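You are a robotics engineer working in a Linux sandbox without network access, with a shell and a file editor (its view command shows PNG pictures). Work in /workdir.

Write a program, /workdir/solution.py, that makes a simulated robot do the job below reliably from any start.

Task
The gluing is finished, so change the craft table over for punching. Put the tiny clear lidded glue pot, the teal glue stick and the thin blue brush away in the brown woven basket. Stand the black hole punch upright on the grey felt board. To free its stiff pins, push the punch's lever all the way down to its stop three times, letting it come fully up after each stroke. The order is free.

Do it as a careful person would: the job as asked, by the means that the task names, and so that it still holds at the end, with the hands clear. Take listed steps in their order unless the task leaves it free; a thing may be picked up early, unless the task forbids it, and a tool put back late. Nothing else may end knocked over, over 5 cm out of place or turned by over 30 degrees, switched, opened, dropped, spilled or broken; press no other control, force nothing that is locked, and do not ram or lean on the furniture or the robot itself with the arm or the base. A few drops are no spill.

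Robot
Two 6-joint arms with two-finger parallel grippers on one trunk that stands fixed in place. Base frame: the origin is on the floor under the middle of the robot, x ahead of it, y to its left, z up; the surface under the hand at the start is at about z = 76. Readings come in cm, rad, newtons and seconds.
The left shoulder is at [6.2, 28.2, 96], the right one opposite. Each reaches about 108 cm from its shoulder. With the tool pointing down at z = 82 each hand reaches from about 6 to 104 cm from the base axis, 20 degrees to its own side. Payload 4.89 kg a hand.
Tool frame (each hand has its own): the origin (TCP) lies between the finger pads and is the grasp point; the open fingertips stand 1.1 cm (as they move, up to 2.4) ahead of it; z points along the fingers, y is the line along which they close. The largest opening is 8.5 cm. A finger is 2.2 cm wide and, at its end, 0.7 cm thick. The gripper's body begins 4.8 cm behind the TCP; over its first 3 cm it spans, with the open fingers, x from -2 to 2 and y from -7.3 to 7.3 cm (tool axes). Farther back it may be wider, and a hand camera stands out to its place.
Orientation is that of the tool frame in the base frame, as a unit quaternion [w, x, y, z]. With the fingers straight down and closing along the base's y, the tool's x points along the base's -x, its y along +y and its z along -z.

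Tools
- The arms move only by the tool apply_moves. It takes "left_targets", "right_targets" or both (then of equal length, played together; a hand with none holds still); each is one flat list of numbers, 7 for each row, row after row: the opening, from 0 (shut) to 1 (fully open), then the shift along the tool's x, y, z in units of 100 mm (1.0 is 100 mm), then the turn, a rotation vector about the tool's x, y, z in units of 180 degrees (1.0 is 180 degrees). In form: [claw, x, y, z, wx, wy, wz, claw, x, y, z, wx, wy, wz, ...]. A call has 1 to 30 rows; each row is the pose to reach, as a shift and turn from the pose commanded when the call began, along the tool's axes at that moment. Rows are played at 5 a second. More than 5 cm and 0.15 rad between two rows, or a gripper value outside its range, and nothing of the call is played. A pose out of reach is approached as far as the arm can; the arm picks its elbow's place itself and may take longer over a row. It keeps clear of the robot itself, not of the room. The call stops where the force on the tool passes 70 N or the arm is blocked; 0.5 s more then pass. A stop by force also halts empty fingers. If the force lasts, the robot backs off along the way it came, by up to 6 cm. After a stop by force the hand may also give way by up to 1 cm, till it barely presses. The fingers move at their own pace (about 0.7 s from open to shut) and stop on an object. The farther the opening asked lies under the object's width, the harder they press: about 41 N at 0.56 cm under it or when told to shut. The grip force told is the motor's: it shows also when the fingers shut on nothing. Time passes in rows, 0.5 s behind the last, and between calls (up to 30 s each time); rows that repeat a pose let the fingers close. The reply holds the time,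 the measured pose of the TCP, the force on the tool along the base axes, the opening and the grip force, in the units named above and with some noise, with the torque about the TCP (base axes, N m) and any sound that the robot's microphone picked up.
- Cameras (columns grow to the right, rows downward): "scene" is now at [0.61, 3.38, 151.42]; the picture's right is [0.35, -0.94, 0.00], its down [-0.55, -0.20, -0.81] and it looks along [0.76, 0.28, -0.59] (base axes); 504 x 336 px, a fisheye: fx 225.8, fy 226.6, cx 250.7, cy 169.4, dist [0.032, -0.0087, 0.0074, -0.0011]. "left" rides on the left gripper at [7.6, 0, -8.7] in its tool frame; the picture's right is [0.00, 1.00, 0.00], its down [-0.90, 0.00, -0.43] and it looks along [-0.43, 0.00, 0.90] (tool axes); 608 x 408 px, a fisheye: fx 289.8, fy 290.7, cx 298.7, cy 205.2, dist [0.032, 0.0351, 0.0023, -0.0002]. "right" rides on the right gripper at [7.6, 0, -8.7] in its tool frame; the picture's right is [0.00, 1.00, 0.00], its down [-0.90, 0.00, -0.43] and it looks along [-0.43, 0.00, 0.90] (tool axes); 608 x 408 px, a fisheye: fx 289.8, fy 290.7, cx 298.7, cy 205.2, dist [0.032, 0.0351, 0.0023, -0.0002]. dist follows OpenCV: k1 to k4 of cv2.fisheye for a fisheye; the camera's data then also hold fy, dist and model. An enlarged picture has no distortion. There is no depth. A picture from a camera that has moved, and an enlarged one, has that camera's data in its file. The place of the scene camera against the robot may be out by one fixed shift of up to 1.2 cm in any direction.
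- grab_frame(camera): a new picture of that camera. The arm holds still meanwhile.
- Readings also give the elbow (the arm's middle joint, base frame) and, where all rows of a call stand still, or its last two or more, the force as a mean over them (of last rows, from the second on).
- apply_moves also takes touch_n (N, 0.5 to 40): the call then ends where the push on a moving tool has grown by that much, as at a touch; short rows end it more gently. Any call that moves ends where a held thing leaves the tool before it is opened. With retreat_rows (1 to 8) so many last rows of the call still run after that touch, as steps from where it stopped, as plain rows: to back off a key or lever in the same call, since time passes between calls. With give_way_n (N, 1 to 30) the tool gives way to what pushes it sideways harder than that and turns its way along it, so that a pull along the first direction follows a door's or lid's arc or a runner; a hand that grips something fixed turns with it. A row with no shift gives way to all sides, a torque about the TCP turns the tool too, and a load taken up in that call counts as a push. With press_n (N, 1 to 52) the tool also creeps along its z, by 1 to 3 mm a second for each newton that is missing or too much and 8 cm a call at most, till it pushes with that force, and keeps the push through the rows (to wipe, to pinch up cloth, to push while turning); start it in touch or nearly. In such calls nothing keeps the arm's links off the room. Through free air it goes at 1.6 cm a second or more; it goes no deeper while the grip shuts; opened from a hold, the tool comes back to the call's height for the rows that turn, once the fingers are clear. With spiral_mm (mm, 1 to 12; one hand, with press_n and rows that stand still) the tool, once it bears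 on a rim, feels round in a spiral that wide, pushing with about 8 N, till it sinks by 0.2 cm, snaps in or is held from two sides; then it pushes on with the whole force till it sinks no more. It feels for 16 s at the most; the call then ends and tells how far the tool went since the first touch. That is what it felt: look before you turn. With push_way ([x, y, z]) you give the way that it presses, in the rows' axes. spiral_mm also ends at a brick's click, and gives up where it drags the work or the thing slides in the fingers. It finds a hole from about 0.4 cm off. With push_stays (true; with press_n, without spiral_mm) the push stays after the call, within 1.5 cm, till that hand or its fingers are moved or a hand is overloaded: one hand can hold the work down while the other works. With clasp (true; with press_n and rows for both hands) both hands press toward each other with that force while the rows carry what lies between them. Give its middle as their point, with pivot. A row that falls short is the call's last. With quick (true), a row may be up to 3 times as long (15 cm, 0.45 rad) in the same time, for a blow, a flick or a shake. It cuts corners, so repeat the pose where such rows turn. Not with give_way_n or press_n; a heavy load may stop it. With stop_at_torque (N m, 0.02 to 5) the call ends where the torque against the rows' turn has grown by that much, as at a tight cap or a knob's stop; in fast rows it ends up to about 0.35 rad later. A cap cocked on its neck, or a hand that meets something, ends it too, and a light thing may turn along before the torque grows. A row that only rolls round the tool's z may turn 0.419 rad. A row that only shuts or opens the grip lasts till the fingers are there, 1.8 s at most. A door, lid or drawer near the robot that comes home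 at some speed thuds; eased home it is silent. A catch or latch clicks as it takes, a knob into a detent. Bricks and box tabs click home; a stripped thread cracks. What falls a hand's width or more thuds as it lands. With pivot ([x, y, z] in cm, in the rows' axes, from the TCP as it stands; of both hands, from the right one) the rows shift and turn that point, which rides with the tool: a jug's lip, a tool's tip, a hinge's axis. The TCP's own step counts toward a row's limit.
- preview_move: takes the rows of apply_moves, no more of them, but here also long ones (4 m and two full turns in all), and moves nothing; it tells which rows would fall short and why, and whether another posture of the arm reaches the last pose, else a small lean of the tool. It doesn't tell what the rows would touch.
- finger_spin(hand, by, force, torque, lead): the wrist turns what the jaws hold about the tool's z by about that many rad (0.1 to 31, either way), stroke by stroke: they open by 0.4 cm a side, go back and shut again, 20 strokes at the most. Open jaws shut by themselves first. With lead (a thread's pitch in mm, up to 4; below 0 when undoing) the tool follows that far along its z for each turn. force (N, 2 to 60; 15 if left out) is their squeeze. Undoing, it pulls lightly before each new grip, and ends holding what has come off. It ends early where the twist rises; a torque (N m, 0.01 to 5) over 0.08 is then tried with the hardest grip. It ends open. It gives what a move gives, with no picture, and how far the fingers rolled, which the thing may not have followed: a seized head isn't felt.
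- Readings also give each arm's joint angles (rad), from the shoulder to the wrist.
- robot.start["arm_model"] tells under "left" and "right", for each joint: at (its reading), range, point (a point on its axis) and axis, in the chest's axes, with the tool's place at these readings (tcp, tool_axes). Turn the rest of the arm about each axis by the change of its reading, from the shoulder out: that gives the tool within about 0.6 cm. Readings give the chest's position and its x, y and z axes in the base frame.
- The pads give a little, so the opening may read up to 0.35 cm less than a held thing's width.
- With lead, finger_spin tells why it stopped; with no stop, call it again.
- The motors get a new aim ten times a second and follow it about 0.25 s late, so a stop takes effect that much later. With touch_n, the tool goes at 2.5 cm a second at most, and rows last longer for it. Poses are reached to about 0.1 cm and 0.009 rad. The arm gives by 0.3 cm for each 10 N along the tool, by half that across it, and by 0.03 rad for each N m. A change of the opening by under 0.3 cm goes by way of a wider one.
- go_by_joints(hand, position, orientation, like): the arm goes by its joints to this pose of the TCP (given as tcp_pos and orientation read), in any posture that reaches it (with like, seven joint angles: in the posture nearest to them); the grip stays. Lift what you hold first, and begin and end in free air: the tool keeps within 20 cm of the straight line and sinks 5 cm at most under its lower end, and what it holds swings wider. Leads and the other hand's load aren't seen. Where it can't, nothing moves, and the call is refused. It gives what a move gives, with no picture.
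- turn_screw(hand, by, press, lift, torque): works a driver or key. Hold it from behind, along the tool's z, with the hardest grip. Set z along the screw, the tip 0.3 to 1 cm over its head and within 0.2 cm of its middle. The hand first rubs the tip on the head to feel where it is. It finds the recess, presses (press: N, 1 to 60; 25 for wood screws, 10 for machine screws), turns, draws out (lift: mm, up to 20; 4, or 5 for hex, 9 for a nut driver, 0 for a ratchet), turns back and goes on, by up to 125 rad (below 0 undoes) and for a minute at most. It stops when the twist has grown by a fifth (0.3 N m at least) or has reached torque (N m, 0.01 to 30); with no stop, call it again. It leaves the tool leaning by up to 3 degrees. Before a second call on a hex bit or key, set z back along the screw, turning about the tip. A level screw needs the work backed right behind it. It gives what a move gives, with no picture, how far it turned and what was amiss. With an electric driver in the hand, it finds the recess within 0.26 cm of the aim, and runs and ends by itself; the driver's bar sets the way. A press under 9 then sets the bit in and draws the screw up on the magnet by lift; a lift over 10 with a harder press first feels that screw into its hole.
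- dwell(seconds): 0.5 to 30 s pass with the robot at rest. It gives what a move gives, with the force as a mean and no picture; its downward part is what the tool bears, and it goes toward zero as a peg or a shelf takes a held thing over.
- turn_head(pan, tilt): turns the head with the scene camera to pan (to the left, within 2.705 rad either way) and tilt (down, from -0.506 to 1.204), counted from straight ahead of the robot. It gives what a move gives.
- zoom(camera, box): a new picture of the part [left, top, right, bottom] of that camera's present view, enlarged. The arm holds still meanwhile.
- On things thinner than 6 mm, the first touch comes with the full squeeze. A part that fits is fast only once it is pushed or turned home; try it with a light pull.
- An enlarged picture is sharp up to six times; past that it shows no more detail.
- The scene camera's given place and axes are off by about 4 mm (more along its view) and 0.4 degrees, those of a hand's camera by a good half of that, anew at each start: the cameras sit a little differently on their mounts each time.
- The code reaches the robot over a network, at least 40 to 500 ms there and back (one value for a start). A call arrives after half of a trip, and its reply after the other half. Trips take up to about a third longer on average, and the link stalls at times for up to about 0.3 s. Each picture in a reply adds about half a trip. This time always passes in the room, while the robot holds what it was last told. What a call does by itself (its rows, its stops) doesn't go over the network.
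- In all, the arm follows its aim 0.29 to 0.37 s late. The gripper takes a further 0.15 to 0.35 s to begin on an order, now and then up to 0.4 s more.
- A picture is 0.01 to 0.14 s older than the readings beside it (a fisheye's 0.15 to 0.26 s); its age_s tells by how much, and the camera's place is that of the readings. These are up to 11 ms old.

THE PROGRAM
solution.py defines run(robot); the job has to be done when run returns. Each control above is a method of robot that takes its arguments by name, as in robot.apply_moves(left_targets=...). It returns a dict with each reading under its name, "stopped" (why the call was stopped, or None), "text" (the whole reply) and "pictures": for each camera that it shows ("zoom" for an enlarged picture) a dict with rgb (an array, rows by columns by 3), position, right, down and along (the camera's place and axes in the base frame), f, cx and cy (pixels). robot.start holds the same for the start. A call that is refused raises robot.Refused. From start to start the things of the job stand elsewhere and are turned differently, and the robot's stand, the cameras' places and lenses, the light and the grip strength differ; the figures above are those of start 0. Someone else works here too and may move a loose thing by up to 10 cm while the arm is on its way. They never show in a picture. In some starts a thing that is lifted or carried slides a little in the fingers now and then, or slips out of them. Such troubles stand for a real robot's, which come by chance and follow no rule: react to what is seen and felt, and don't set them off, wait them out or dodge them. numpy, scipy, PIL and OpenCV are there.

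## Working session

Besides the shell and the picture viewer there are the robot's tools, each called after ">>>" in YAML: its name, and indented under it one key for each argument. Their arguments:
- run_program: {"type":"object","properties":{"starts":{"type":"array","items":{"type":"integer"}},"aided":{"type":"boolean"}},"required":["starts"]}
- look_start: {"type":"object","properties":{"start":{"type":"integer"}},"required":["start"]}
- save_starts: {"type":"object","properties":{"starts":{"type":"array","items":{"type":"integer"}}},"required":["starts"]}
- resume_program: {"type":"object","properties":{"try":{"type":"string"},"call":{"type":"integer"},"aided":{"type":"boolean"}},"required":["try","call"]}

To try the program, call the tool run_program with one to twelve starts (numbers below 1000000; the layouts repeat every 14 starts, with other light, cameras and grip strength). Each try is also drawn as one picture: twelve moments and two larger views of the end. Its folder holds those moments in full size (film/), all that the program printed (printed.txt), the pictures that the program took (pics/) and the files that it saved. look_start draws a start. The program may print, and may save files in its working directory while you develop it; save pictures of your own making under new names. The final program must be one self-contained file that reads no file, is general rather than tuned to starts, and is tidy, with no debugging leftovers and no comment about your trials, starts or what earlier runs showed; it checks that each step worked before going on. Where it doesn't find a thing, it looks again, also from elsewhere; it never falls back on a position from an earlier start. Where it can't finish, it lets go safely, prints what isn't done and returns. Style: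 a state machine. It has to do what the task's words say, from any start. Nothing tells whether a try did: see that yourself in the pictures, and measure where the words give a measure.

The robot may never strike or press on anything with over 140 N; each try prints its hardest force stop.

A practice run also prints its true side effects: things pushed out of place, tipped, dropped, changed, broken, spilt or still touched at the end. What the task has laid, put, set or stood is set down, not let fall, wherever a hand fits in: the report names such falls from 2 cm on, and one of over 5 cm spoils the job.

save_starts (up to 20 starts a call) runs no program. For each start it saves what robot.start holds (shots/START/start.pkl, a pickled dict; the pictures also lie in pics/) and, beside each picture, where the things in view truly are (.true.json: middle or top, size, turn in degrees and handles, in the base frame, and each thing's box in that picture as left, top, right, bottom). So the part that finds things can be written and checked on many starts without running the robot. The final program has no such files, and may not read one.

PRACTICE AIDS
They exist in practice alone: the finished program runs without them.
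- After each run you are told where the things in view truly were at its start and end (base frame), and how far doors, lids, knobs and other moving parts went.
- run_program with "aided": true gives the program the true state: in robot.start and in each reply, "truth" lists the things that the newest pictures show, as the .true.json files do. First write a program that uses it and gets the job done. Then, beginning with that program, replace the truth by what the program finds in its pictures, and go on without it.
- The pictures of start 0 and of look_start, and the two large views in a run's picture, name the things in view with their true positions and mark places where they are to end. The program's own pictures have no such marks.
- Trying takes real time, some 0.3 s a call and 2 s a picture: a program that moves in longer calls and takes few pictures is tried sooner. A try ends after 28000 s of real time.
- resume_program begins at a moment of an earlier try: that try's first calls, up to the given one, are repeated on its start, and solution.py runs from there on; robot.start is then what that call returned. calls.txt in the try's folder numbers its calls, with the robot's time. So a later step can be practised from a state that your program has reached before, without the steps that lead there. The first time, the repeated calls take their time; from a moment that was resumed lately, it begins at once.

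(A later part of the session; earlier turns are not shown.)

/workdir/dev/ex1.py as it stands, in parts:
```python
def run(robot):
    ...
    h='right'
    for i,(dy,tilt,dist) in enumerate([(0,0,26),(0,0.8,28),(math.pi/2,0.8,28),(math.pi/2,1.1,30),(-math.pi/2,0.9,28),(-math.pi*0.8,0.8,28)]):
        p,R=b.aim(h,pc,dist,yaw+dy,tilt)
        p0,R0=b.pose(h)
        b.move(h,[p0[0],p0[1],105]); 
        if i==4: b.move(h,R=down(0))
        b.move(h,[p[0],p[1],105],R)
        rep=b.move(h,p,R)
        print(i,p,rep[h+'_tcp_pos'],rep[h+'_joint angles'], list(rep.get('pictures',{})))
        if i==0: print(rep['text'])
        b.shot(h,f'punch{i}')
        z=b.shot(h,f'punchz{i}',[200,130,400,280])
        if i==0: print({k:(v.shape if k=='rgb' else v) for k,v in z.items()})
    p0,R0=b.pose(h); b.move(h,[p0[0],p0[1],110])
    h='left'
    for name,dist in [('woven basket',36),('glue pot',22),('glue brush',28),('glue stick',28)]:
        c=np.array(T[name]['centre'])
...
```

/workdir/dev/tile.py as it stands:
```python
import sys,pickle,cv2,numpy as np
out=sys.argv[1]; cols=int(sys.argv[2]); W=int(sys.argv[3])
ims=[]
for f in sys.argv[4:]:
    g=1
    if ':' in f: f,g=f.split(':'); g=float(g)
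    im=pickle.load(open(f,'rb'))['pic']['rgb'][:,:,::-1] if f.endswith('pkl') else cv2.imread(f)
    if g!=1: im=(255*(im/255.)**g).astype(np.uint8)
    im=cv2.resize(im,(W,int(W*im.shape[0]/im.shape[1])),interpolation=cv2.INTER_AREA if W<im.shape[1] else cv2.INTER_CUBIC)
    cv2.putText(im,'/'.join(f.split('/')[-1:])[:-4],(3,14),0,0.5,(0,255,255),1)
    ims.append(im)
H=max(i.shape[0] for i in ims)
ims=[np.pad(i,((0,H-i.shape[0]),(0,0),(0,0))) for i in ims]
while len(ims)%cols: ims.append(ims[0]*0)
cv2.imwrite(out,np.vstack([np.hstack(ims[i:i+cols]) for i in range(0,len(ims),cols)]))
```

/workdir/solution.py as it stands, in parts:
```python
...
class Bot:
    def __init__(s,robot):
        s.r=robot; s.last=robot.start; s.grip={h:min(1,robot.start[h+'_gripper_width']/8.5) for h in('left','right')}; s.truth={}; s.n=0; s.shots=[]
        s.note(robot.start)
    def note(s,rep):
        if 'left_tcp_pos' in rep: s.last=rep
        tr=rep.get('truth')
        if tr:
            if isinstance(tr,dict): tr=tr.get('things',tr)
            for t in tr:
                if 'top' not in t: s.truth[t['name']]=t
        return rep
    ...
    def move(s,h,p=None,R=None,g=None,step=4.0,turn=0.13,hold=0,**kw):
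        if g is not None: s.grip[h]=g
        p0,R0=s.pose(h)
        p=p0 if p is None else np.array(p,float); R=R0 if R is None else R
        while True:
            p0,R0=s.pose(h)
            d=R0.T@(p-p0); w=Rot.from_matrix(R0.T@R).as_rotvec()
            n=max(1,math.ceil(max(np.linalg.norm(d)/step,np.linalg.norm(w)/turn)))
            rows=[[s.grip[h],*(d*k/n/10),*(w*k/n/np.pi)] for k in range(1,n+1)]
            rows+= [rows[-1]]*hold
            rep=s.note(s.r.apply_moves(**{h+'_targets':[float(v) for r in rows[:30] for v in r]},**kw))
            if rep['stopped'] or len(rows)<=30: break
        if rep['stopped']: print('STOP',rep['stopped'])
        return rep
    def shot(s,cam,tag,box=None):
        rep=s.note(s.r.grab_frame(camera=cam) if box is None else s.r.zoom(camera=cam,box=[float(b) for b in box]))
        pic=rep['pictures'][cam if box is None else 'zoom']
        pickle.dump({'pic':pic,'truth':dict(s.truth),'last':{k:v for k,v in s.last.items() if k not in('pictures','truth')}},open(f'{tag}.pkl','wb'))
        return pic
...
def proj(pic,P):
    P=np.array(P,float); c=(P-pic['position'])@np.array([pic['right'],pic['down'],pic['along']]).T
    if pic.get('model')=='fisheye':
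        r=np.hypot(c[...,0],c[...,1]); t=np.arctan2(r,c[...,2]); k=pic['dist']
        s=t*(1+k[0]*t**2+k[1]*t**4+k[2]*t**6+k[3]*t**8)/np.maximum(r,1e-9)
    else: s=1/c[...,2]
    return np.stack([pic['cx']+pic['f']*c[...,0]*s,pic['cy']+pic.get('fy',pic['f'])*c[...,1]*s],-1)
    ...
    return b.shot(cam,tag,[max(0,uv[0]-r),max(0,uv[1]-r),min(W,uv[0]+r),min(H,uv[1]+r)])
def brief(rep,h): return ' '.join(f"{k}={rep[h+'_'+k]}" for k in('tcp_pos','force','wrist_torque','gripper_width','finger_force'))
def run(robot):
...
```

View /workdir/dev/t.png

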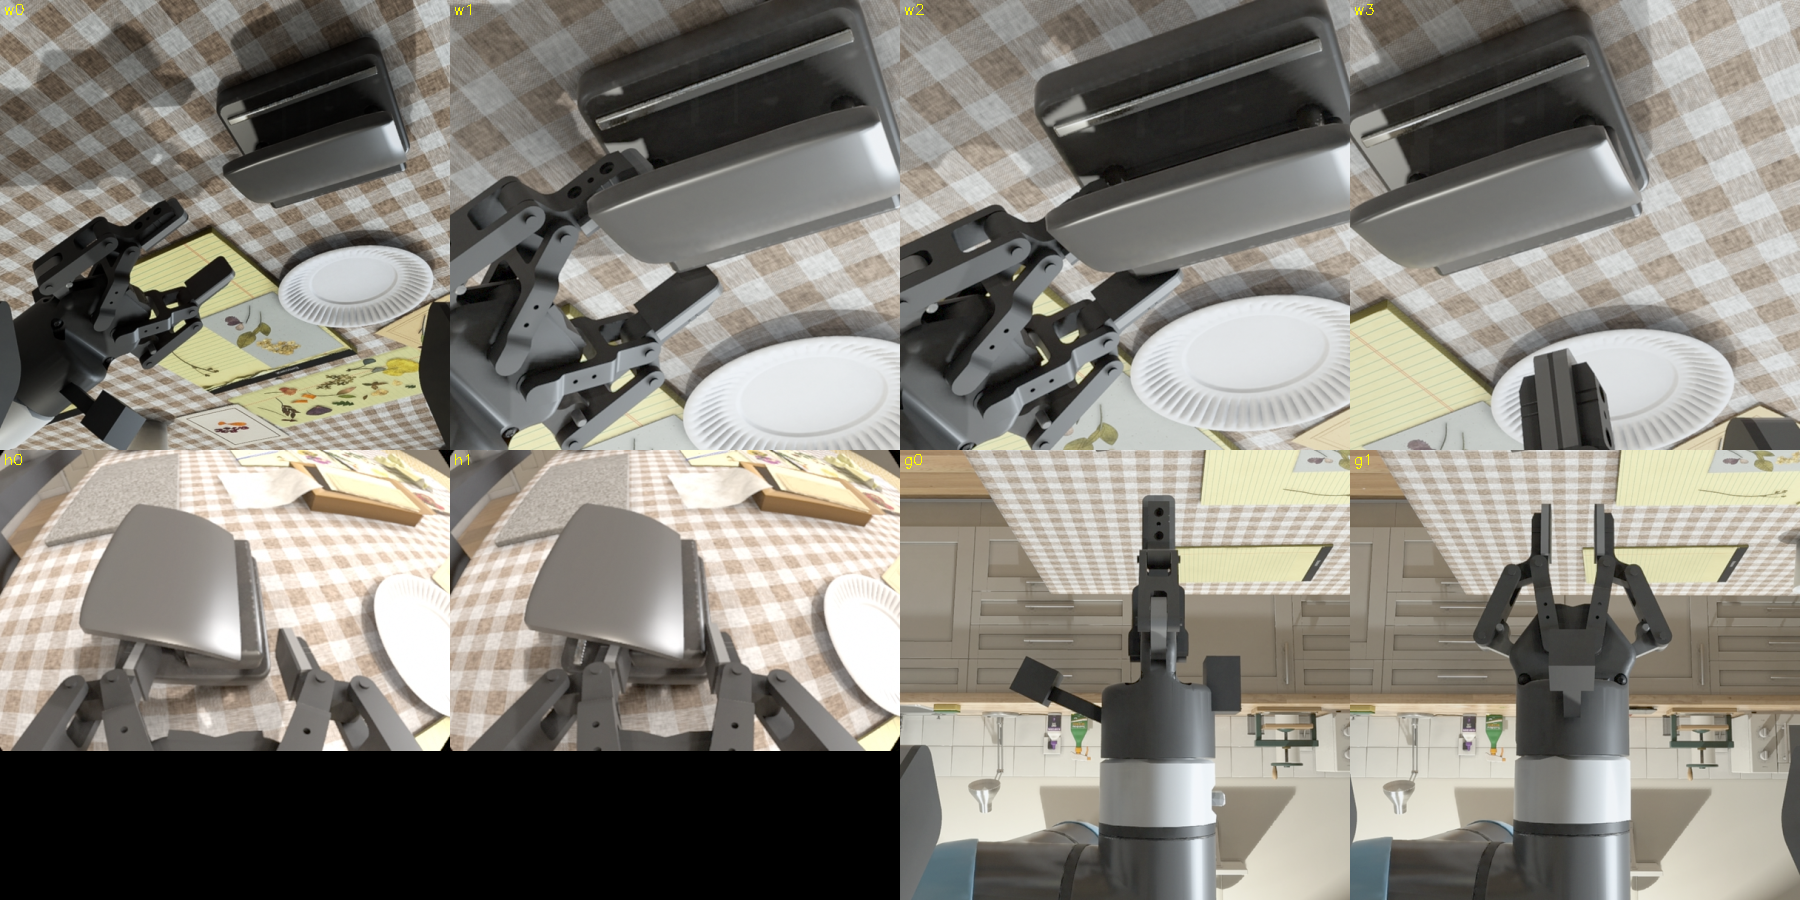

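```bash
cd /workdir; cat > dev/core0.py <<'E'
import math, pickle
import numpy as np, cv2
from scipy.spatial.transform import Rotation
UP=np.array([0,0,1.])
def pose(pos,yaw=0.,pitch=0.,roll=0.): return np.array([*pos,yaw,pitch,roll],float)
def axes(p):
    p=np.asarray(p)
    a=np.stack([p[...,3],p[...,4]+np.pi,p[...,5]],-1)
    return Rotation.from_euler('ZYX',a.reshape(-1,3)).as_matrix().reshape(p.shape[:-1]+(3,3))
def tip(w): return 2.4-(5.67-math.sqrt(5.7**2-(w/2-0.6)**2))
def proj(pic,P):
    P=np.array(P,float); c=(P-pic['position'])@np.array([pic['right'],pic['down'],pic['along']]).T
    if pic.get('model')=='fisheye':
        r=np.hypot(c[...,0],c[...,1]); t=np.arctan2(r,c[...,2]); k=pic['dist']
        s=t*(1+k[0]*t**2+k[1]*t**4+k[2]*t**6+k[3]*t**8)/np.maximum(r,1e-9)
    else: s=1/c[...,2]
    return np.stack([pic['cx']+pic['f']*c[...,0]*s,pic['cy']+pic.get('fy',pic['f'])*c[...,1]*s],-1)
def ik(side,p,flip=1):
    sg=1 if side=='left' else -1
    R=axes(p); z=R[:,2]; W=p[:3]-24.2*z; S=np.array([6,42*sg,96.]); d=W-S
    th=math.atan2(d[1],d[0])+math.asin(sg*13.4/math.hypot(d[0],d[1]))
    e=np.array([math.cos(th),math.sin(th),0]); n=np.cross(UP,e)
    a=np.cross(z,n); a*=flip/np.linalg.norm(a)
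    w=d-10*a; r,hh=w@e,w[2]; c=(r*r+hh*hh-42.5**2-39.2**2)/(2*42.5*39.2)
    q3=math.acos(min(1,c)); q2=math.atan2(r,hh)-math.atan2(39.2*math.sin(q3),42.5+39.2*math.cos(q3))
    q4=(q2+q3+np.pi/2-math.atan2(a@e,a[2])+1.34)%(2*np.pi)-1.34
    q5=math.atan2(z@np.cross(n,a),-sg*z@n); q6=-sg*math.atan2(np.cross(-a,R[:,0])@z,-a@R[:,0])
    return np.round([-sg*th,q2,0,q3,q4,q5,q6],3),round((W-10*a)[2],1)
class Bot:
    def __init__(s,robot):
        s.r=robot; s.last=robot.start; s.truth={}; s.note(robot.start)
        s.grip={h:1. for h in('left','right')}; s.cmd={h:pose(robot.start[h+'_tcp_pos']) for h in s.grip}
    def note(s,rep):
        if 'left_tcp_pos' in rep: s.last=rep
        for t in rep.get('truth') or []:
            if 'top' not in t: s.truth[t['name']]=t
        return rep
    def move(s,h,p=None,g=None,step=4.0,turn=0.13,hold=0,**kw):
        if g is not None: s.grip[h]=g/8.5
        p0=s.cmd[h]; p=p0 if p is None else p
        n=max(1,math.ceil(max(np.linalg.norm((p-p0)[:3])/step,np.linalg.norm((p-p0)[3:])/turn)))
        P=[p0+(p-p0)*k/n for k in range(1,n+1)]+[p]*hold
        while P:
            part,P=P[:20],P[20:]; p0=s.cmd[h]; R0=axes(p0)
            rows=[[s.grip[h],*(R0.T@(q-p0)[:3]/10),*(Rotation.from_matrix(R0.T@axes(q)).as_rotvec()/np.pi)] for q in part]
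            rep=s.note(s.r.apply_moves(**{h+'_targets':[float(v) for r in rows for v in r]},**kw))
            s.cmd[h]=part[-1].copy()
            if rep['stopped']:
                d=(part[-1]-p0); t=(np.array(rep[h+'_tcp_pos'])-p0[:3])@d[:3]/max(1e-9,d[:3]@d[:3]); s.cmd[h]=p0+t*d
                print('STOP',rep['stopped']); break
        err=np.array(rep[h+'_tcp_pos'])-s.cmd[h][:3]
        if np.linalg.norm(err)>0.8: print('ERR',err,[l for l in rep['text'].split('\n') if not l.startswith(('left_','right_','chest','head'))])
        return rep
    def joints(s,h,p,flip):
        q=Rotation.from_matrix(axes(p)).as_quat()
        rep=s.note(s.r.go_by_joints(hand=h,position=[float(x) for x in p[:3]],orientation=[float(x) for x in (q[3],*q[:3])],like=[float(x) for x in ik(h,p,flip)[0]]))
        s.cmd[h]=p.copy(); print('GBJ',rep['stopped'],rep[h+'_tcp_pos'],rep[h+'_joint angles'],ik(h,p,flip),rep['clock']); return rep
    def shot(s,cam,tag,box=None):
        rep=s.note(s.r.grab_frame(camera=cam) if box is None else s.r.zoom(camera=cam,box=[float(b) for b in box]))
        pic=rep['pictures'][cam if box is None else 'zoom']
        pickle.dump({'pic':pic,'truth':dict(s.truth),'last':{k:v for k,v in s.last.items() if k not in('pictures','truth')}},open(f'{tag}.pkl','wb'))
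        return pic
    def aim(s,target,dist,yaw,tilt):
        p=pose([0,0,0],yaw,0.445-tilt); R=axes(p)
        p[:3]=np.array(target)-dist*R@np.array([-0.43,0,0.903])-R@np.array([7.6,0,-8.7])
        return p
def watch(b,cam,tag,P,half):
    pic=b.shot(cam,'tmp'); uv=proj(pic,P); r=half*pic['f']/np.linalg.norm(np.array(P)-pic['position'])
    H,W=pic['rgb'].shape[:2]
    return b.shot(cam,tag,[max(0,uv[0]-r),max(0,uv[1]-r),min(W,uv[0]+r),min(H,uv[1]+r)])
def brief(rep,h): return ' '.join(f"{k[-5:]}={rep[h+'_'+k]}" for k in('tcp_pos','force','wrist_torque','gripper_width','finger_force')).replace(', ',',')
def sh(p,d): return p+np.array([*d,0,0,0])
E
cat > dev/ex3.py <<'E'
def run(robot):
    b=Bot(robot); T=b.truth; h='right'
    def state(tag):
        b.shot(h,tag); t=T['hole punch']; print('   ',t['centre'],t['yaw'],t['tilt'],T['hole punch lever']['now'])
    def frame():
        c=np.array(T['hole punch']['centre']); c[2]-=1.9
        v=np.array(T['hole punch lever']['axis']); v/=np.linalg.norm(v)
        return c,np.array([v[1],-v[0],0])
    c,u=frame(); az=math.atan2(-u[1],-u[0])
    best=None
    for sgn in(1,-1):
        for flip in(1,-1):
            p=pose(c+3.9*u+6.9*UP,(az+sgn*np.pi/2+np.pi)%(2*np.pi)-np.pi,0,sgn*math.radians(76)); q,wz=ik(h,p,flip); print(sgn,flip,q,wz,np.round(axes(p)[:,2],2))
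            sc=wz-2*abs(q[6])
            if best is None or sc>best[0]: best=sc,p,flip
    _,p,flip=best; z=axes(p)[:,2]
    b.joints(h,sh(p,-6*z+14*UP),flip)
    b.move(h,sh(p,-6*z),g=4); 
    rep=b.move(h,p,step=1,touch_n=5,hold=2); print(brief(rep,h)); state('h0')
    rep=b.move(h,g=0,hold=2); print(brief(rep,h)); state('h1')
    watch(b,'scene','s0',c+[0,0,4],12)
    rep=b.move(h,sh(p,4*UP),step=0.8,hold=4); print(brief(rep,h)); state('h2')
    p2=sh(p,4*UP+[0,8,0]); p2[3]+=0.4
    rep=b.move(h,p2,step=2,turn=0.08,hold=4); print(brief(rep,h)); state('h3')
    rep=b.move(h,sh(p,4*UP),step=2,turn=0.08,hold=4); print(brief(rep,h)); state('tmp')
    rep=b.move(h,sh(p,-0.5*UP),step=0.3,touch_n=3); print(brief(rep,h)); state('tmp')
    rep=b.move(h,g=4,hold=2); print(brief(rep,h)); state('tmp')
    b.move(h,sh(p,-6*z),step=1.5); b.move(h,sh(p,-6*z+14*UP))
    b.shot('scene','tmp'); c,u=frame()
    q=pose(c+3.3*u+UP*(7.4+2.4),(az+np.pi/2)%np.pi-np.pi/2)
    b.joints(h,sh(q,14*UP),1)
    rep=b.move(h,sh(q,UP),g=0,hold=3); print(brief(rep,h))
    for k in range(18):
        rep=b.move(h,sh(q,UP*(0.6-0.3*k)),hold=3); b.shot(h,'tmp')
        print(k,brief(rep,h),T['hole punch lever']['now'])
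        if rep['stopped'] or abs(rep[h+'_force'][2])>50: break
    state('h4')
    rep=b.move(h,sh(q,UP*4),step=1); state('h5')
E
cat dev/core0.py dev/ex3.py > solution.py
```

```text
(no output)
```

>>> run_program:
  starts: [0,1]
  aided: true

```text
start 0: the program ran to its end; ended at 67 s after 60 calls; force stops 0; side effects: none; picture: runs/004_start0/film.png
truly, at the start (base frame, cm): glue stick middle [63.4, 17.2, 80.8], turned 177.0 degrees; woven basket middle [49.6, 31.1, 83.3], turned -3.0 degrees; glue pot middle [84.1, 29.2, 77.2], turned -178.0 degrees; glue brush middle [78.3, 9.6, 76.6], turned 32.0 degrees; hole punch middle [59.5, -32.6, 77.9], turned -99.0 degrees; felt ironing board top [49.0, -4.0, 77.2], turned -90.0 degrees; hole punch lever middle [58.5, -32.4, 81.8], turned to -0.0 degrees (shut 0.0, open 16.0); basket handle middle [49.8, 38.3, 88.6], turned to 97.0 degrees (shut -97.0, open 97.0); felt ironing board middle [49.0, -4.0, 76.6], turned -90.0 degrees; paper towel middle [72.4, -9.6, 76.7], its own corners [[78.7, -2.5, 77.3], [65.4, -3.4, 76.2], [66.3, -16.8, 76.2], [79.0, -15.8, 79.2]], 98% lying open
truly, at the end (base frame, cm): glue stick middle [63.4, 17.2, 80.8], turned 177.0 degrees; woven basket middle [49.6, 31.1, 83.3], turned -3.0 degrees; glue pot middle [84.1, 29.2, 77.2], turned -178.0 degrees; glue brush middle [78.3, 9.6, 76.6], turned 32.0 degrees; hole punch middle [59.8, -32.7, 77.9], turned -98.0 degrees; felt ironing board top [49.0, -4.0, 77.2], turned -90.0 degrees; hole punch lever middle [58.8, -32.6, 81.8], turned to -0.0 degrees (shut 0.0, open 16.0); paper plate middle [81.2, -39.3, 76.7], turned 180.0 degrees; paper towel middle [72.4, -9.6, 76.7], its own corners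 [[78.7, -2.5, 77.3], [65.4, -3.4, 76.2], [66.3, -16.8, 76.2], [79.0, -15.8, 79.2]], 98% lying open; basket handle middle [49.8, 38.3, 88.6], turned to 97.0 degrees (shut -97.0, open 97.0); felt ironing board middle [49.0, -4.0, 76.6], turned -90.0 degrees; hydrangea card middle [85.3, -51.2, 76.7], turned -177.0 degrees; ruled pad middle [81.0, -56.5, 76.3], turned -179.0 degrees; kraft card box middle [88.4, -11.7, 77.3], turned 171.0 degrees; mounting card middle [87.9, -11.7, 76.4], turned 172.0 degrees; embossed kraft card middle [90.5, -14.4, 78.9], turned 166.0 degrees
truly, parts that move: hole punch lever turns from 0 (shut) to 16 (open) degrees: -0 at the start, -0 to 16 on the way, -0 at the end; basket handle turns from -97 (shut) to 97 (open) degrees: 97 at the start, 97 to 97 on the way, 97 at the end
.0)) 34.4
p_pos=[56.42,-32.28,86.9] force=[-0.6,-1.1,0.0] orque=[0.02,0.02,0.02] width=0.0 force=33.0
0 p_pos=[56.4,-32.26,86.47] force=[0.6,-0.2,0.3] orque=[0.0,0.02,0.01] width=0.0 force=32.7 -0.0
1 p_pos=[56.41,-32.27,86.18] force=[0.0,-1.1,0.6] orque=[0.01,-0.01,0.0] width=0.0 force=33.6 -0.0
2 p_pos=[56.4,-32.19,85.77] force=[0.4,1.0,-0.3] orque=[-0.02,0.02,-0.03] width=0.0 force=32.8 -0.0
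3 p_pos=[56.37,-32.18,85.59] force=[-1.4,0.6,4.1] orque=[0.0,0.11,0.01] width=0.0 force=30.9 1.1
4 p_pos=[56.42,-32.2,85.34] force=[-0.6,-0.7,4.7] orque=[0.03,0.09,0.02] width=0.0 force=30.6 2.9
5 p_pos=[56.49,-32.26,85.11] force=[-0.6,0.6,6.1] orque=[0.03,0.11,-0.03] width=0.0 force=30.8 4.6
6 p_pos=[56.39,-32.24,84.85] force=[-1.8,1.3,7.2] orque=[0.04,0.08,0.02] width=0.0 force=30.9 6.5
7 p_pos=[56.35,-32.21,84.58] force=[-3.1,0.2,7.6] orque=[0.04,0.17,0.0] width=0.0 force=31.2 8.5
8 p_pos=[56.43,-32.19,84.35] force=[-3.9,-1.3,8.8] orque=[0.06,0.19,0.0] width=0.0 force=30.9 10.3
9 p_pos=[56.41,-32.19,84.05] force=[-3.1,0.8,11.3] orque=[0.05,0.21,-0.05] width=0.0 force=31.0 12.5
10 p_pos=[56.44,-32.17,83.85] force=[-5.4,-1.2,13.5] orque=[-0.03,0.27,-0.05] width=0.0 force=31.0 14.2
11 p_pos=[56.39,-32.15,83.68] force=[-5.6,0.3,16.7] orque=[-0.02,0.1,-0.02] width=0.0 force=30.8 15.6
ERR [-0.05250984  0.07793068  0.83      ] ['clock: 57.7', "right joints allow a turn about the tool's z of: [2.967, -3.142]"]
12 p_pos=[56.38,-32.16,83.63] force=[-7.0,2.2,23.3] orque=[0.05,0.09,0.02] width=0.0 force=30.4 16.0
ERR [-0.04250984  0.07793068  1.13      ] ['clock: 59.4', "right joints allow a turn about the tool's z of: [2.967, -3.142]"]
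13 p_pos=[56.39,-32.16,83.63] force=[-8.5,2.4,28.2] orque=[0.04,0.08,0.0] width=0.0 force=30.4 16.0
ERR [-0.02250984  0.07793068  1.41      ] ['clock: 61.0', "right joints allow a turn about the tool's z of: [2.967, -3.142]"]
14 p_pos=[56.41,-32.16,83.61] force=[-10.5,3.7,33.8] orque=[0.02,0.1,0.02] width=0.0 force=31.1 16.0
ERR [-0.00250984  0.07793068  1.7       ] ['clock: 62.7', "right joints allow a turn about the tool's z of: [2.967, -3.142]"]
15 p_pos=[56.43,-32.16,83.6] force=[-11.5,3.0,42.5] orque=[0.03,0.12,0.01] width=0.0 force=31.3 16.0
ERR [0.01749016 0.07793068 2.        ] ['clock: 64.3', "right joints allow a turn about the tool's z of: [2.967, -3.142]"]
16 p_pos=[56.45,-32.16,83.6] force=[-13.5,-0.6,50.1] orque=[-0.06,0.13,0.01] width=0.0 force=31.2 16.0
    [59.8, -32.7, 77.9] -98.0 0 16.0
    [59.8, -32.7, 77.9] -98.0 0 -0.0

start 1: the program ran to its end; ended at 65 s after 60 calls; force stops 0; side effects: none; picture: runs/004_start1/film.png
truly, at the start (base frame, cm): glue stick middle [64.4, 2.1, 80.8], turned -117.0 degrees; woven basket middle [44.4, 28.7, 83.3], turned 97.0 degrees; glue pot middle [84.1, 29.2, 77.2], turned -178.0 degrees; glue brush middle [78.4, 9.5, 76.6], turned 32.0 degrees; hole punch middle [38.8, -45.9, 77.9], turned 107.0 degrees; felt ironing board top [49.0, -4.0, 77.2], turned -90.0 degrees; hole punch lever middle [39.8, -45.6, 81.8], turned to -0.0 degrees (shut 0.0, open 16.0); basket handle middle [37.3, 27.6, 88.6], turned to 97.0 degrees (shut -97.0, open 97.0); felt ironing board middle [49.0, -4.0, 76.6], turned -90.0 degrees
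truly, at the end (base frame, cm): glue stick middle [64.4, 2.1, 80.8], turned -117.0 degrees; woven basket middle [44.4, 28.7, 83.3], turned 97.0 degrees; glue pot middle [84.1, 29.2, 77.2], turned -178.0 degrees; glue brush middle [78.4, 9.5, 76.6], turned 32.0 degrees; hole punch middle [38.7, -46.0, 77.9], turned 107.0 degrees; felt ironing board top [49.0, -4.0, 77.2], turned -90.0 degrees; hole punch lever middle [39.6, -45.7, 81.8], turned to -0.0 degrees (shut 0.0, open 16.0); basket handle middle [37.3, 27.6, 88.6], turned to 97.0 degrees (shut -97.0, open 97.0); paper plate middle [81.1, -39.4, 76.7], turned 180.0 degrees; ruled pad middle [81.0, -56.5, 76.3], turned -179.0 degrees; felt ironing board middle [49.0, -4.0, 76.6], turned -90.0 degrees
truly, parts that move: hole punch lever turns from 0 (shut) to 16 (open) degrees: -0 at the start, -0 to 16 on the way, -0 at the end; basket handle turns from -97 (shut) to 97 (open) degrees: 97 at the start, 97 to 97 on the way, 97 at the end
[41.91,-45.0,86.82] force=[0.7,-0.3,0.3] orque=[0.0,-0.01,0.0] width=0.0 force=18.1
0 p_pos=[41.93,-44.91,86.39] force=[-0.6,-0.3,-0.5] orque=[0.01,0.0,0.03] width=0.0 force=18.2 -0.0
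1 p_pos=[41.94,-44.89,86.06] force=[0.5,0.1,0.2] orque=[-0.03,0.03,-0.03] width=0.0 force=18.3 -0.0
2 p_pos=[41.94,-44.89,85.77] force=[-0.6,-0.3,-0.3] orque=[-0.01,-0.01,-0.02] width=0.0 force=17.9 -0.0
3 p_pos=[41.99,-44.87,85.62] force=[1.9,0.6,3.3] orque=[0.02,-0.05,-0.01] width=0.0 force=13.0 1.0
4 p_pos=[42.06,-44.92,85.38] force=[3.2,-0.1,3.8] orque=[-0.05,-0.12,-0.01] width=0.0 force=13.1 2.9
5 p_pos=[42.03,-44.94,85.08] force=[2.3,0.7,6.2] orque=[0.03,-0.11,0.01] width=0.0 force=13.0 4.9
6 p_pos=[42.09,-44.92,84.87] force=[2.5,0.6,7.0] orque=[0.01,-0.14,0.0] width=0.0 force=13.0 6.6
7 p_pos=[42.13,-44.92,84.63] force=[2.9,1.7,9.0] orque=[0.06,-0.15,0.01] width=0.0 force=13.1 8.3
8 p_pos=[42.14,-44.94,84.36] force=[3.5,1.1,9.7] orque=[0.03,-0.19,-0.05] width=0.0 force=13.2 10.2
9 p_pos=[42.18,-44.92,84.1] force=[4.0,2.4,11.1] orque=[0.19,-0.23,0.01] width=0.0 force=13.0 12.3
10 p_pos=[42.23,-44.93,83.89] force=[4.3,0.7,13.1] orque=[0.06,-0.19,-0.03] width=0.0 force=13.2 13.8
11 p_pos=[42.25,-44.92,83.72] force=[6.6,3.6,16.5] orque=[0.03,-0.07,-0.04] width=0.0 force=13.7 15.1
ERR [ 0.34317721 -0.01373351  0.85      ] ['clock: 55.0', "right joints allow a turn about the tool's z of: [3.84, -2.269]", 'heard: thud']
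12 p_pos=[42.29,-44.92,83.65] force=[4.6,3.1,21.7] orque=[0.08,0.04,-0.03] width=0.0 force=13.4 16.0
ERR [ 0.33317721 -0.02373351  1.14      ] ['clock: 56.8', "right joints allow a turn about the tool's z of: [3.84, -2.269]"]
13 p_pos=[42.28,-44.93,83.64] force=[0.5,3.7,33.8] orque=[0.0,0.22,-0.1] width=0.0 force=12.8 16.0
ERR [ 0.33317721 -0.03373351  1.44      ] ['clock: 58.5', "right joints allow a turn about the tool's z of: [3.84, -2.269]"]
14 p_pos=[42.28,-44.94,83.64] force=[6.8,3.8,27.6] orque=[0.04,0.03,0.02] width=0.0 force=13.1 16.0
ERR [ 0.32317721 -0.05373351  1.73      ] ['clock: 60.1', "right joints allow a turn about the tool's z of: [3.84, -2.269]"]
15 p_pos=[42.27,-44.96,83.63] force=[-1.3,6.4,49.6] orque=[0.09,0.3,-0.09] width=0.0 force=13.2 16.0
ERR [ 0.33317721 -0.06373351  2.02      ] ['clock: 61.8', "right joints allow a turn about the tool's z of: [3.84, -2.269]"]
16 p_pos=[42.28,-44.97,83.62] force=[-3.8,5.2,60.1] orque=[0.05,0.42,0.01] width=0.0 force=13.4 16.0
    [38.7, -46.0, 77.9] 107.0 0 16.0
    [38.7, -46.0, 77.9] 107.0 0 -0.0
```

```bash
cd /workdir; for s in 0 1; do head -22 runs/004_start$s/printed.txt | cut -c1-220; done; A=runs/004_start0; B=runs/004_start1; python3 dev/tile.py dev/t.png 4 450 $A/h0.pkl:0.6 $A/h1.pkl:0.6 $A/h4.pkl:0.6 $A/h5.pkl:0.6 $A/s0.pkl:0.6 $B/s0.pkl:0.6 $B/h1.pkl:0.6 $B/h3.pkl:0.6
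```

```text
1 1 [ 4.000e-03  1.085e+00  0.000e+00  2.410e+00  4.818e+00  1.720e+00
 -1.533e+00] 79.1 [ 0.96 -0.15 -0.24]
1 -1 [ 0.004  0.383  0.     2.419  0.985 -1.72   1.608] 98.5 [ 0.96 -0.15 -0.24]
-1 1 [4.000e-03 1.085e+00 0.000e+00 2.410e+00 4.818e+00 1.720e+00 1.608e+00] 79.1 [ 0.96 -0.15 -0.24]
-1 -1 [ 0.004  0.383  0.     2.419  0.985 -1.72  -1.533] 98.5 [ 0.96 -0.15 -0.24]
GBJ None [49.87, -31.16, 98.33] [0.045, -0.171, 0.0, 2.402, 0.41, -1.759, -1.522] (array([ 0.046, -0.171,  0.   ,  2.4  ,  0.409, -1.762, -1.523]), np.float64(113.9)) 4.6
p_pos=[55.54,-32.0,83.02] force=[-0.2,-0.2,0.3] orque=[0.0,0.02,-0.03] width=3.96 force=0.0
    [59.5, -32.6, 77.9] -99.0 0 -0.0
p_pos=[55.61,-31.99,82.92] force=[-0.4,-0.6,-0.8] orque=[0.05,0.11,-0.02] width=0.91 force=41.0
    [59.6, -32.6, 78.1] -99.0 1 -0.0
p_pos=[55.65,-32.08,86.94] force=[0.0,-0.3,-3.0] orque=[0.0,0.18,-0.03] width=0.91 force=41.4
    [59.7, -32.7, 82.1] -99.0 1 -0.0
p_pos=[55.72,-24.05,87.02] force=[0.1,-0.1,-3.9] orque=[-0.02,0.14,-0.02] width=0.91 force=40.8
    [59.7, -23.1, 82.2] -76.0 1 -0.0
p_pos=[55.67,-31.92,86.93] force=[-0.5,-0.5,-4.5] orque=[0.03,0.15,-0.01] width=0.91 force=40.8
    [59.7, -32.6, 82.1] -98.0 1 -0.0
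STOP stopped in row 15 (right hand): the force on the tool changed by as much as was asked; the commanded pose now lies on the row's line, as far along as the tool got
p_pos=[55.63,-32.07,82.84] force=[-0.1,0.0,-3.9] orque=[0.03,0.18,0.02] width=0.91 force=40.8
    [59.7, -32.7, 78.0] -98.0 1 -0.0
p_pos=[55.64,-32.08,82.85] force=[-0.3,-0.7,0.5] orque=[-0.01,0.02,-0.05] width=3.99 force=0.0
    [59.7, -32.7, 77.9] -98.0 0 -0.0
GBJ None [56.47, -32.23, 99.77] [-0.072, 0.077, 0.0, 1.869, 1.943, 1.573, 0.075] (array([-0.073,  0.074,  0.   ,  1.873,  1.947,  1.571,  0.078]), np.float64(124.0)) 34.4
1 1 [-0.155  0.737  0.     1.67   1.107  2.017  1.451] 98.4 [-0.93 -0.29 -0.24]
1 -1 [-0.155  1.178  0.     1.4    4.42  -2.017 -1.69 ] 79.1 [-0.93 -0.29 -0.24]
-1 1 [-0.155  0.737  0.     1.67   1.107  2.017 -1.69 ] 98.4 [-0.93 -0.29 -0.24]
-1 -1 [-0.155  1.178  0.     1.4    4.42  -2.017  1.451] 79.1 [-0.93 -0.29 -0.24]
GBJ None [48.03, -43.02, 98.4] [-0.113, 0.632, 0.0, 1.372, 0.698, 1.979, 1.466] (array([-0.114,  0.632,  0.   ,  1.371,  0.699,  1.978,  1.463]), np.float64(113.9)) 2.4
p_pos=[42.48,-44.69,82.93] force=[-0.1,-0.8,0.6] orque=[-0.02,0.02,-0.03] width=3.99 force=0.1
    [38.8, -45.9, 77.9] 107.0 0 -0.0
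p_pos=[42.49,-44.69,82.87] force=[0.6,0.8,0.0] orque=[0.06,-0.16,0.01] width=0.93 force=23.0
    [38.7, -45.9, 78.0] 107.0 0 -0.0
p_pos=[42.54,-44.76,86.93] force=[0.6,-0.4,-3.9] orque=[0.05,-0.12,0.04] width=0.93 force=22.9
    [38.7, -46.0, 82.1] 107.0 1 -0.0
p_pos=[42.57,-36.7,86.94] force=[0.2,-0.4,-3.7] orque=[0.11,-0.08,0.03] width=0.93 force=23.1
    [39.6, -39.3, 82.1] 130.0 0 -0.0
p_pos=[42.58,-44.77,86.98] force=[0.1,-0.2,-3.1] orque=[0.02,-0.08,0.01] width=0.93 force=22.8
    [38.8, -46.0, 82.1] 107.0 1 -0.0
STOP stopped in row 15 (right hand): the force on the tool changed by as much as was asked; the commanded pose now lies on the row's line, as far along as the tool got
p_pos=[42.59,-44.73,82.8] force=[0.2,0.1,-3.1] orque=[0.12,-0.16,-0.03] width=0.93 force=22.5
    [38.8, -46.0, 77.9] 107.0 0 -0.0
p_pos=[42.49,-44.7,82.79] force=[0.3,0.1,0.3] orque=[0.01,-0.01,0.01] width=4.0 force=0.1
    [38.8, -45.9, 77.9] 107.0 0 -0.0
GBJ None [41.91, -44.88, 99.83] [-0.459, -0.33, 0.0, 2.217, 1.885, 1.573, -0.77] (array([-0.461, -0.33 ,  0.   ,  2.217,  1.887,  1.571, -0.767]), np.float64(124.0)) 31.4
p_pos=[41.91,-45.0,86.82] force=[0.7,-0.3,0.3] orque=[0.0,-0.01,0.0] width=0.0 force=18.1
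```

View /workdir/dev/t.png

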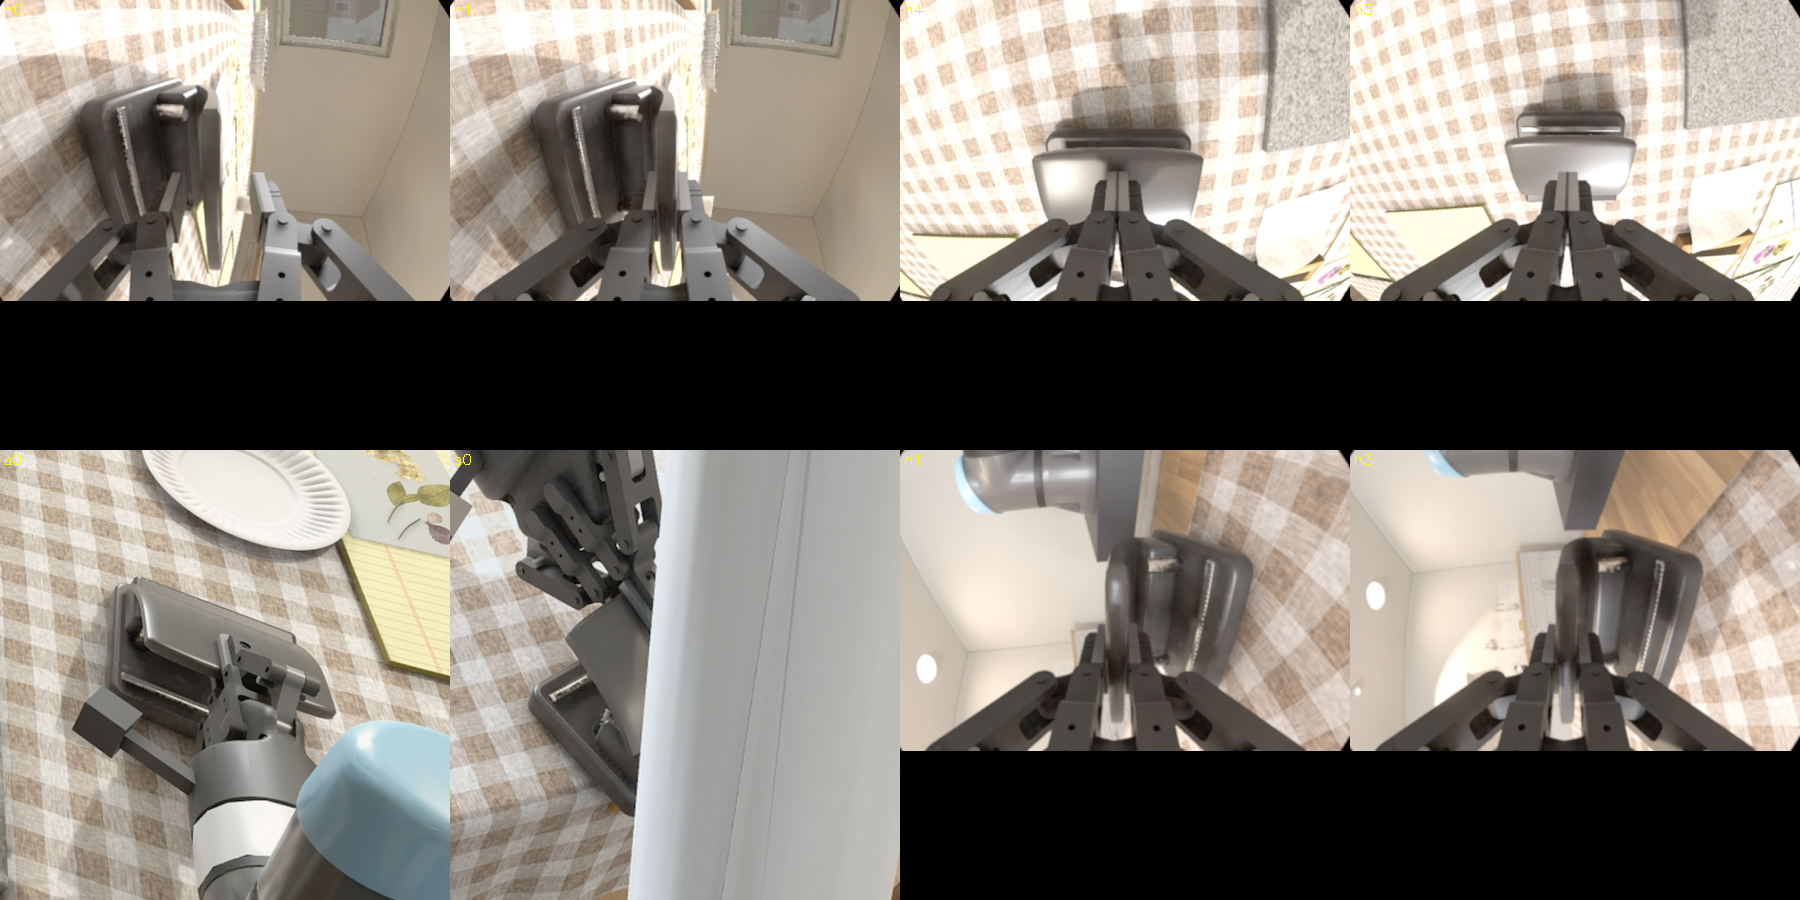

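```bash
cd /workdir; cat > dev/ex4.py <<'E'
def run(robot):
    b=Bot(robot); T=b.truth; h='left'
    def state(tag,*names):
        b.shot(h,tag)
        for n in names: t=T[n]; print('   ',n,t['centre'],t['yaw'],t['tilt'],t['foot_top_z'])
    B=np.array(T['woven basket']['centre']); B[2]=76
    rp=b.aim(B+[0,0,8],34,np.pi/2,0.55); b.move('right',sh(rp,[0,-8,10])); 
    # profile
    b.move(h,pose(B+[0,0,24],0,0.3),g=0)
    for r,pt in ((0,0.22),(3.5,0.45),(4.5,0.55),(5.3,0.65),(6.1,0.7),(6.8,0.75)):
        p=pose(B+[-r,0,0.0],0,pt); z=axes(p)[:,2]; p[:3]-=2.4*z
        b.move(h,sh(p,UP*22)); b.move(h,sh(p,UP*7),touch_n=3)
        rep=b.move(h,sh(p,UP*0),step=0.4,touch_n=1.5)
        t=np.array(rep['left_tcp_pos'])+2.4*z; X=axes(p)[:,0]
        print(r,'corners',np.round(t+1.1*X-B,2),np.round(t-1.1*X-B,2),brief(rep,h))
        b.move(h,sh(p,UP*22))
    state('tmp','woven basket'); B=np.array(T['woven basket']['centre']); B[2]=76
    # pot
    c=np.array(T['glue pot']['centre']); p=pose([c[0],c[1],76.2+0.6+2.4],-0.6)
    b.move(h,pose([p[0]-8,p[1],98],-0.6),g=4); b.move(h,sh(p,UP*6)); state('p0','glue pot')
    rep=b.move(h,p,step=1,touch_n=3,hold=1); print(brief(rep,h))
    rep=b.move(h,g=0,hold=1); print(brief(rep,h)); state('p1','glue pot')
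    b.move(h,sh(p,UP*8),step=2); b.move(h,pose([p[0]-10,p[1],97],-0.6),step=2);state('p2','glue pot')
    q=pose(B+[0,0,0.4+0.6+2.4],-0.6); q[:3]-=2.05*axes(q)[:,0]
    b.move(h,sh(q,UP*17),step=2); state('p3','glue pot')
    rep=b.move(h,sh(q,UP*1.5),step=1,touch_n=3); print(brief(rep,h))
    rep=b.move(h,sh(q,-UP*0.7),step=0.2,touch_n=1.5); print(brief(rep,h)); state('p4','glue pot')
    rep=b.move(h,g=3.2,hold=1); b.move(h,sh(q,UP*17),step=2); state('p5','glue pot','woven basket')
    # brush
    c=np.array(T['glue brush']['centre']); a=math.radians(T['glue brush']['yaw']); d=np.array([math.cos(a),math.sin(a),0])
    p=pose(c-4*d+UP*(2.4-0.25),a)
    b.move(h,sh(p,UP*19),g=2); b.move(h,sh(p,UP*2)); state('b0','glue brush')
    rep=b.move(h,sh(p,-UP*0.6),step=0.2,touch_n=2); print(brief(rep,h))
    p=b.cmd[h].copy(); p[2]=rep['left_tcp_pos'][2]+0.06
    rep=b.move(h,p); print(brief(rep,h))
    rep=b.move(h,g=0,hold=1); print(brief(rep,h)); state('b1','glue brush')
    rep=b.move(h,sh(p,UP*20),step=2); print(brief(rep,h)); state('b2','glue brush')
    sl=math.radians(40); yaw=0.9
    q=pose([0,0,0],yaw,sl); X,Y,Z=axes(q).T; e=np.array([-math.cos(yaw),-math.sin(yaw),0])
    low=B-5.8*e+UP*1.2
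    q[:3]=low+13.3*X-2.15*Z
    b.move(h,sh(q,UP*17-e*0.4),step=2); state('b3','glue brush')
    rep=b.move(h,sh(q,UP*2-e*0.4),step=1,touch_n=2); print(brief(rep,h)); state('b4','glue brush')
    rep=b.move(h,sh(q,-UP*1),step=0.2,touch_n=1.2); print(brief(rep,h)); state('b5','glue brush')
    rep=b.move(h,g=1.8,hold=2); state('b6','glue brush'); b.move(h,sh(b.cmd[h],-Z*3),step=1); b.move(h,sh(q,UP*17),step=2)
    b.move(h,b.aim(B,36,0,0)); state('b7','glue brush','woven basket','glue pot')
    # stick
    c=np.array(T['glue stick']['centre']); p=pose([c[0],c[1],85.7],0.7)
    b.move(h,sh(p,UP*14),g=5); rep=b.move(h,p,step=1,touch_n=3); print(brief(rep,h))
    rep=b.move(h,g=0,hold=1); print(brief(rep,h)); state('s1','glue stick')
    b.move(h,sh(p,UP*18),step=2); state('s2','glue stick')
    side=np.array([e[1],-e[0],0]); side*=-np.sign(side@(np.array(T['glue pot']['centre'])-B))
    q=pose(B+2.7*side+UP*10.1,yaw-np.pi/2)
    b.move(h,sh(q,UP*17),step=2); b.move(h,sh(q,UP*1.5),step=1,touch_n=2)
    rep=b.move(h,sh(q,-UP*1),step=0.2,touch_n=1.5); print(brief(rep,h)); state('s3','glue stick')
    rep=b.move(h,g=4,hold=2); b.move(h,sh(q,UP*17),step=2)
    b.move(h,b.aim(B,36,0,0)); state('s4','glue brush','woven basket','glue pot','glue stick')
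    b.shot(h,'s5',[170,105,430,305])
E
cat dev/core0.py dev/ex4.py > solution.py
```

```text
(no output)
```

>>> run_program:
  starts: [0]
  aided: true

```text
start 0: the program ran to its end; ended at 186 s after 80 calls; force stops 1, the hardest at 90 N; side effects: none; picture: runs/005_start0/film.png
truly, at the start (base frame, cm): glue stick middle [63.4, 17.2, 80.8], turned 177.0 degrees; woven basket middle [49.6, 31.1, 83.3], turned -3.0 degrees; glue pot middle [84.1, 29.2, 77.2], turned -178.0 degrees; glue brush middle [78.3, 9.6, 76.6], turned 32.0 degrees; hole punch middle [59.5, -32.6, 77.9], turned -99.0 degrees; felt ironing board top [49.0, -4.0, 77.2], turned -90.0 degrees; hole punch lever middle [58.5, -32.4, 81.8], turned to -0.0 degrees (shut 0.0, open 16.0); basket handle middle [49.8, 38.3, 88.6], turned to 97.0 degrees (shut -97.0, open 97.0); felt ironing board middle [49.0, -4.0, 76.6], turned -90.0 degrees; paper towel middle [72.4, -9.6, 76.7], its own corners [[78.7, -2.5, 77.3], [65.4, -3.4, 76.2], [66.3, -16.8, 76.2], [79.0, -15.8, 79.2]], 98% lying open
truly, at the end (base frame, cm): glue stick middle [63.5, 17.2, 80.8], turned 177.0 degrees; woven basket middle [49.9, 32.7, 83.3], turned 9.0 degrees; glue pot middle [51.9, 31.9, 77.7], turned -167.0 degrees; glue brush middle [78.3, 9.6, 76.6], turned 32.0 degrees; hole punch middle [59.5, -32.6, 77.9], turned -99.0 degrees; felt ironing board top [49.0, -4.0, 77.2], turned -90.0 degrees; hole punch lever middle [58.5, -32.4, 81.8], turned to -0.0 degrees (shut 0.0, open 16.0); basket handle middle [48.6, 39.8, 88.6], turned to 97.0 degrees (shut -97.0, open 97.0); glue pot lid middle [51.8, 31.9, 78.8], turned to -0.0 degrees (shut 0.0, open 150.0); paper plate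 middle [81.6, 31.7, 76.7], turned 180.0 degrees; chrysanthemum sprig middle [85.7, 31.3, 76.6], turned 179.0 degrees; felt ironing board middle [49.0, -4.0, 76.6], turned -90.0 degrees
truly, parts that move: hole punch lever turns from 0 (shut) to 16 (open) degrees: -0 at the start, -0 to -0 on the way, -0 at the end; basket handle turns from -97 (shut) to 97 (open) degrees: 97 at the start, 97 to 97 on the way, 97 at the end; glue pot lid turns from 0 (shut) to 150 (open) degrees: -0 at the start, -0 to -0 on the way, -0 at the end
e tool's z of: [2.967, -2.967]", 'stops so far: 1, the hardest at 90 N']
STOP stopped in row 8 (left hand): the force on the tool changed by as much as was asked; the commanded pose now lies on the row's line, as far along as the tool got
ERR [-4.35 16.8   0.  ] ['clock: 162.2', "left joints allow a turn about the tool's z of: [2.967, -2.967]", 'stops so far: 1, the hardest at 90 N', "stopped in row 8 (left hand): the force on the tool changed by as much as was asked; the commanded pose now lies on the row's line, as far along as the tool got"]
p_pos=[59.15,34.0,92.73] force=[0.5,-0.4,1.3] orque=[0.05,-0.01,-0.01] width=5.05 force=0.6
ERR [-4.33 16.78  0.15] ['clock: 163.9', "left joints allow a turn about the tool's z of: [2.967, -2.967]", 'stops so far: 1, the hardest at 90 N']
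p_pos=[59.17,33.98,92.88] force=[0.7,0.2,5.1] orque=[0.0,-0.07,-0.01] width=0.01 force=30.7
    glue stick [63.5, 17.2, 80.8] 177.0 0 [76.0, 85.7]
ERR [-4.76 16.96 -0.08] ['clock: 166.0', "left joints allow a turn about the tool's z of: [2.967, -2.967]", 'stops so far: 1, the hardest at 90 N']
    glue stick [63.5, 17.2, 80.8] 177.0 0 [76.0, 85.7]
ERR [ 7.39498266 23.36165309 -0.58      ] ['clock: 169.2', "left joints allow a turn about the tool's z of: [1.047, -4.887]", 'stops so far: 1, the hardest at 90 N']
ERR [ 7.85498266 23.02165309 -0.55      ] ['clock: 176.1', "left joints allow a turn about the tool's z of: [1.222, -4.887]", 'stops so far: 1, the hardest at 90 N']
ERR [ 7.98498266 23.04165309 -0.58      ] ['clock: 179.5', "left joints allow a turn about the tool's z of: [1.222, -4.887]", 'stops so far: 1, the hardest at 90 N']
p_pos=[55.47,55.82,84.52] force=[0.9,0.1,0.0] orque=[0.02,-0.03,0.0] width=0.01 force=30.6
    glue stick [63.5, 17.2, 80.8] 177.0 0 [76.0, 85.7]
ERR [ 7.96498266 23.12165309 -0.58      ] ['clock: 181.5', "left joints allow a turn about the tool's z of: [1.222, -4.887]", 'stops so far: 1, the hardest at 90 N']
ERR [ 7.37498266 23.32165309 -0.68      ] ['clock: 184.0', "left joints allow a turn about the tool's z of: [1.047, -4.887]", 'stops so far: 1, the hardest at 90 N']
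ERR [ 5.47423083 20.38       -0.34136282] ['clock: 186.1', "left joints allow a turn about the tool's z of: [2.094, -3.84]", 'stops so far: 1, the hardest at 90 N']
    glue brush [78.3, 9.6, 76.6] 32.0 30 [76.2, 77.1]
    woven basket [49.9, 32.7, 83.3] 9.0 0 [76.0, 90.6]
    glue pot [51.9, 31.9, 77.7] -167.0 0 [76.7, 78.8]
    glue stick [63.5, 17.2, 80.8] 177.0 0 [76.0, 85.7]
```

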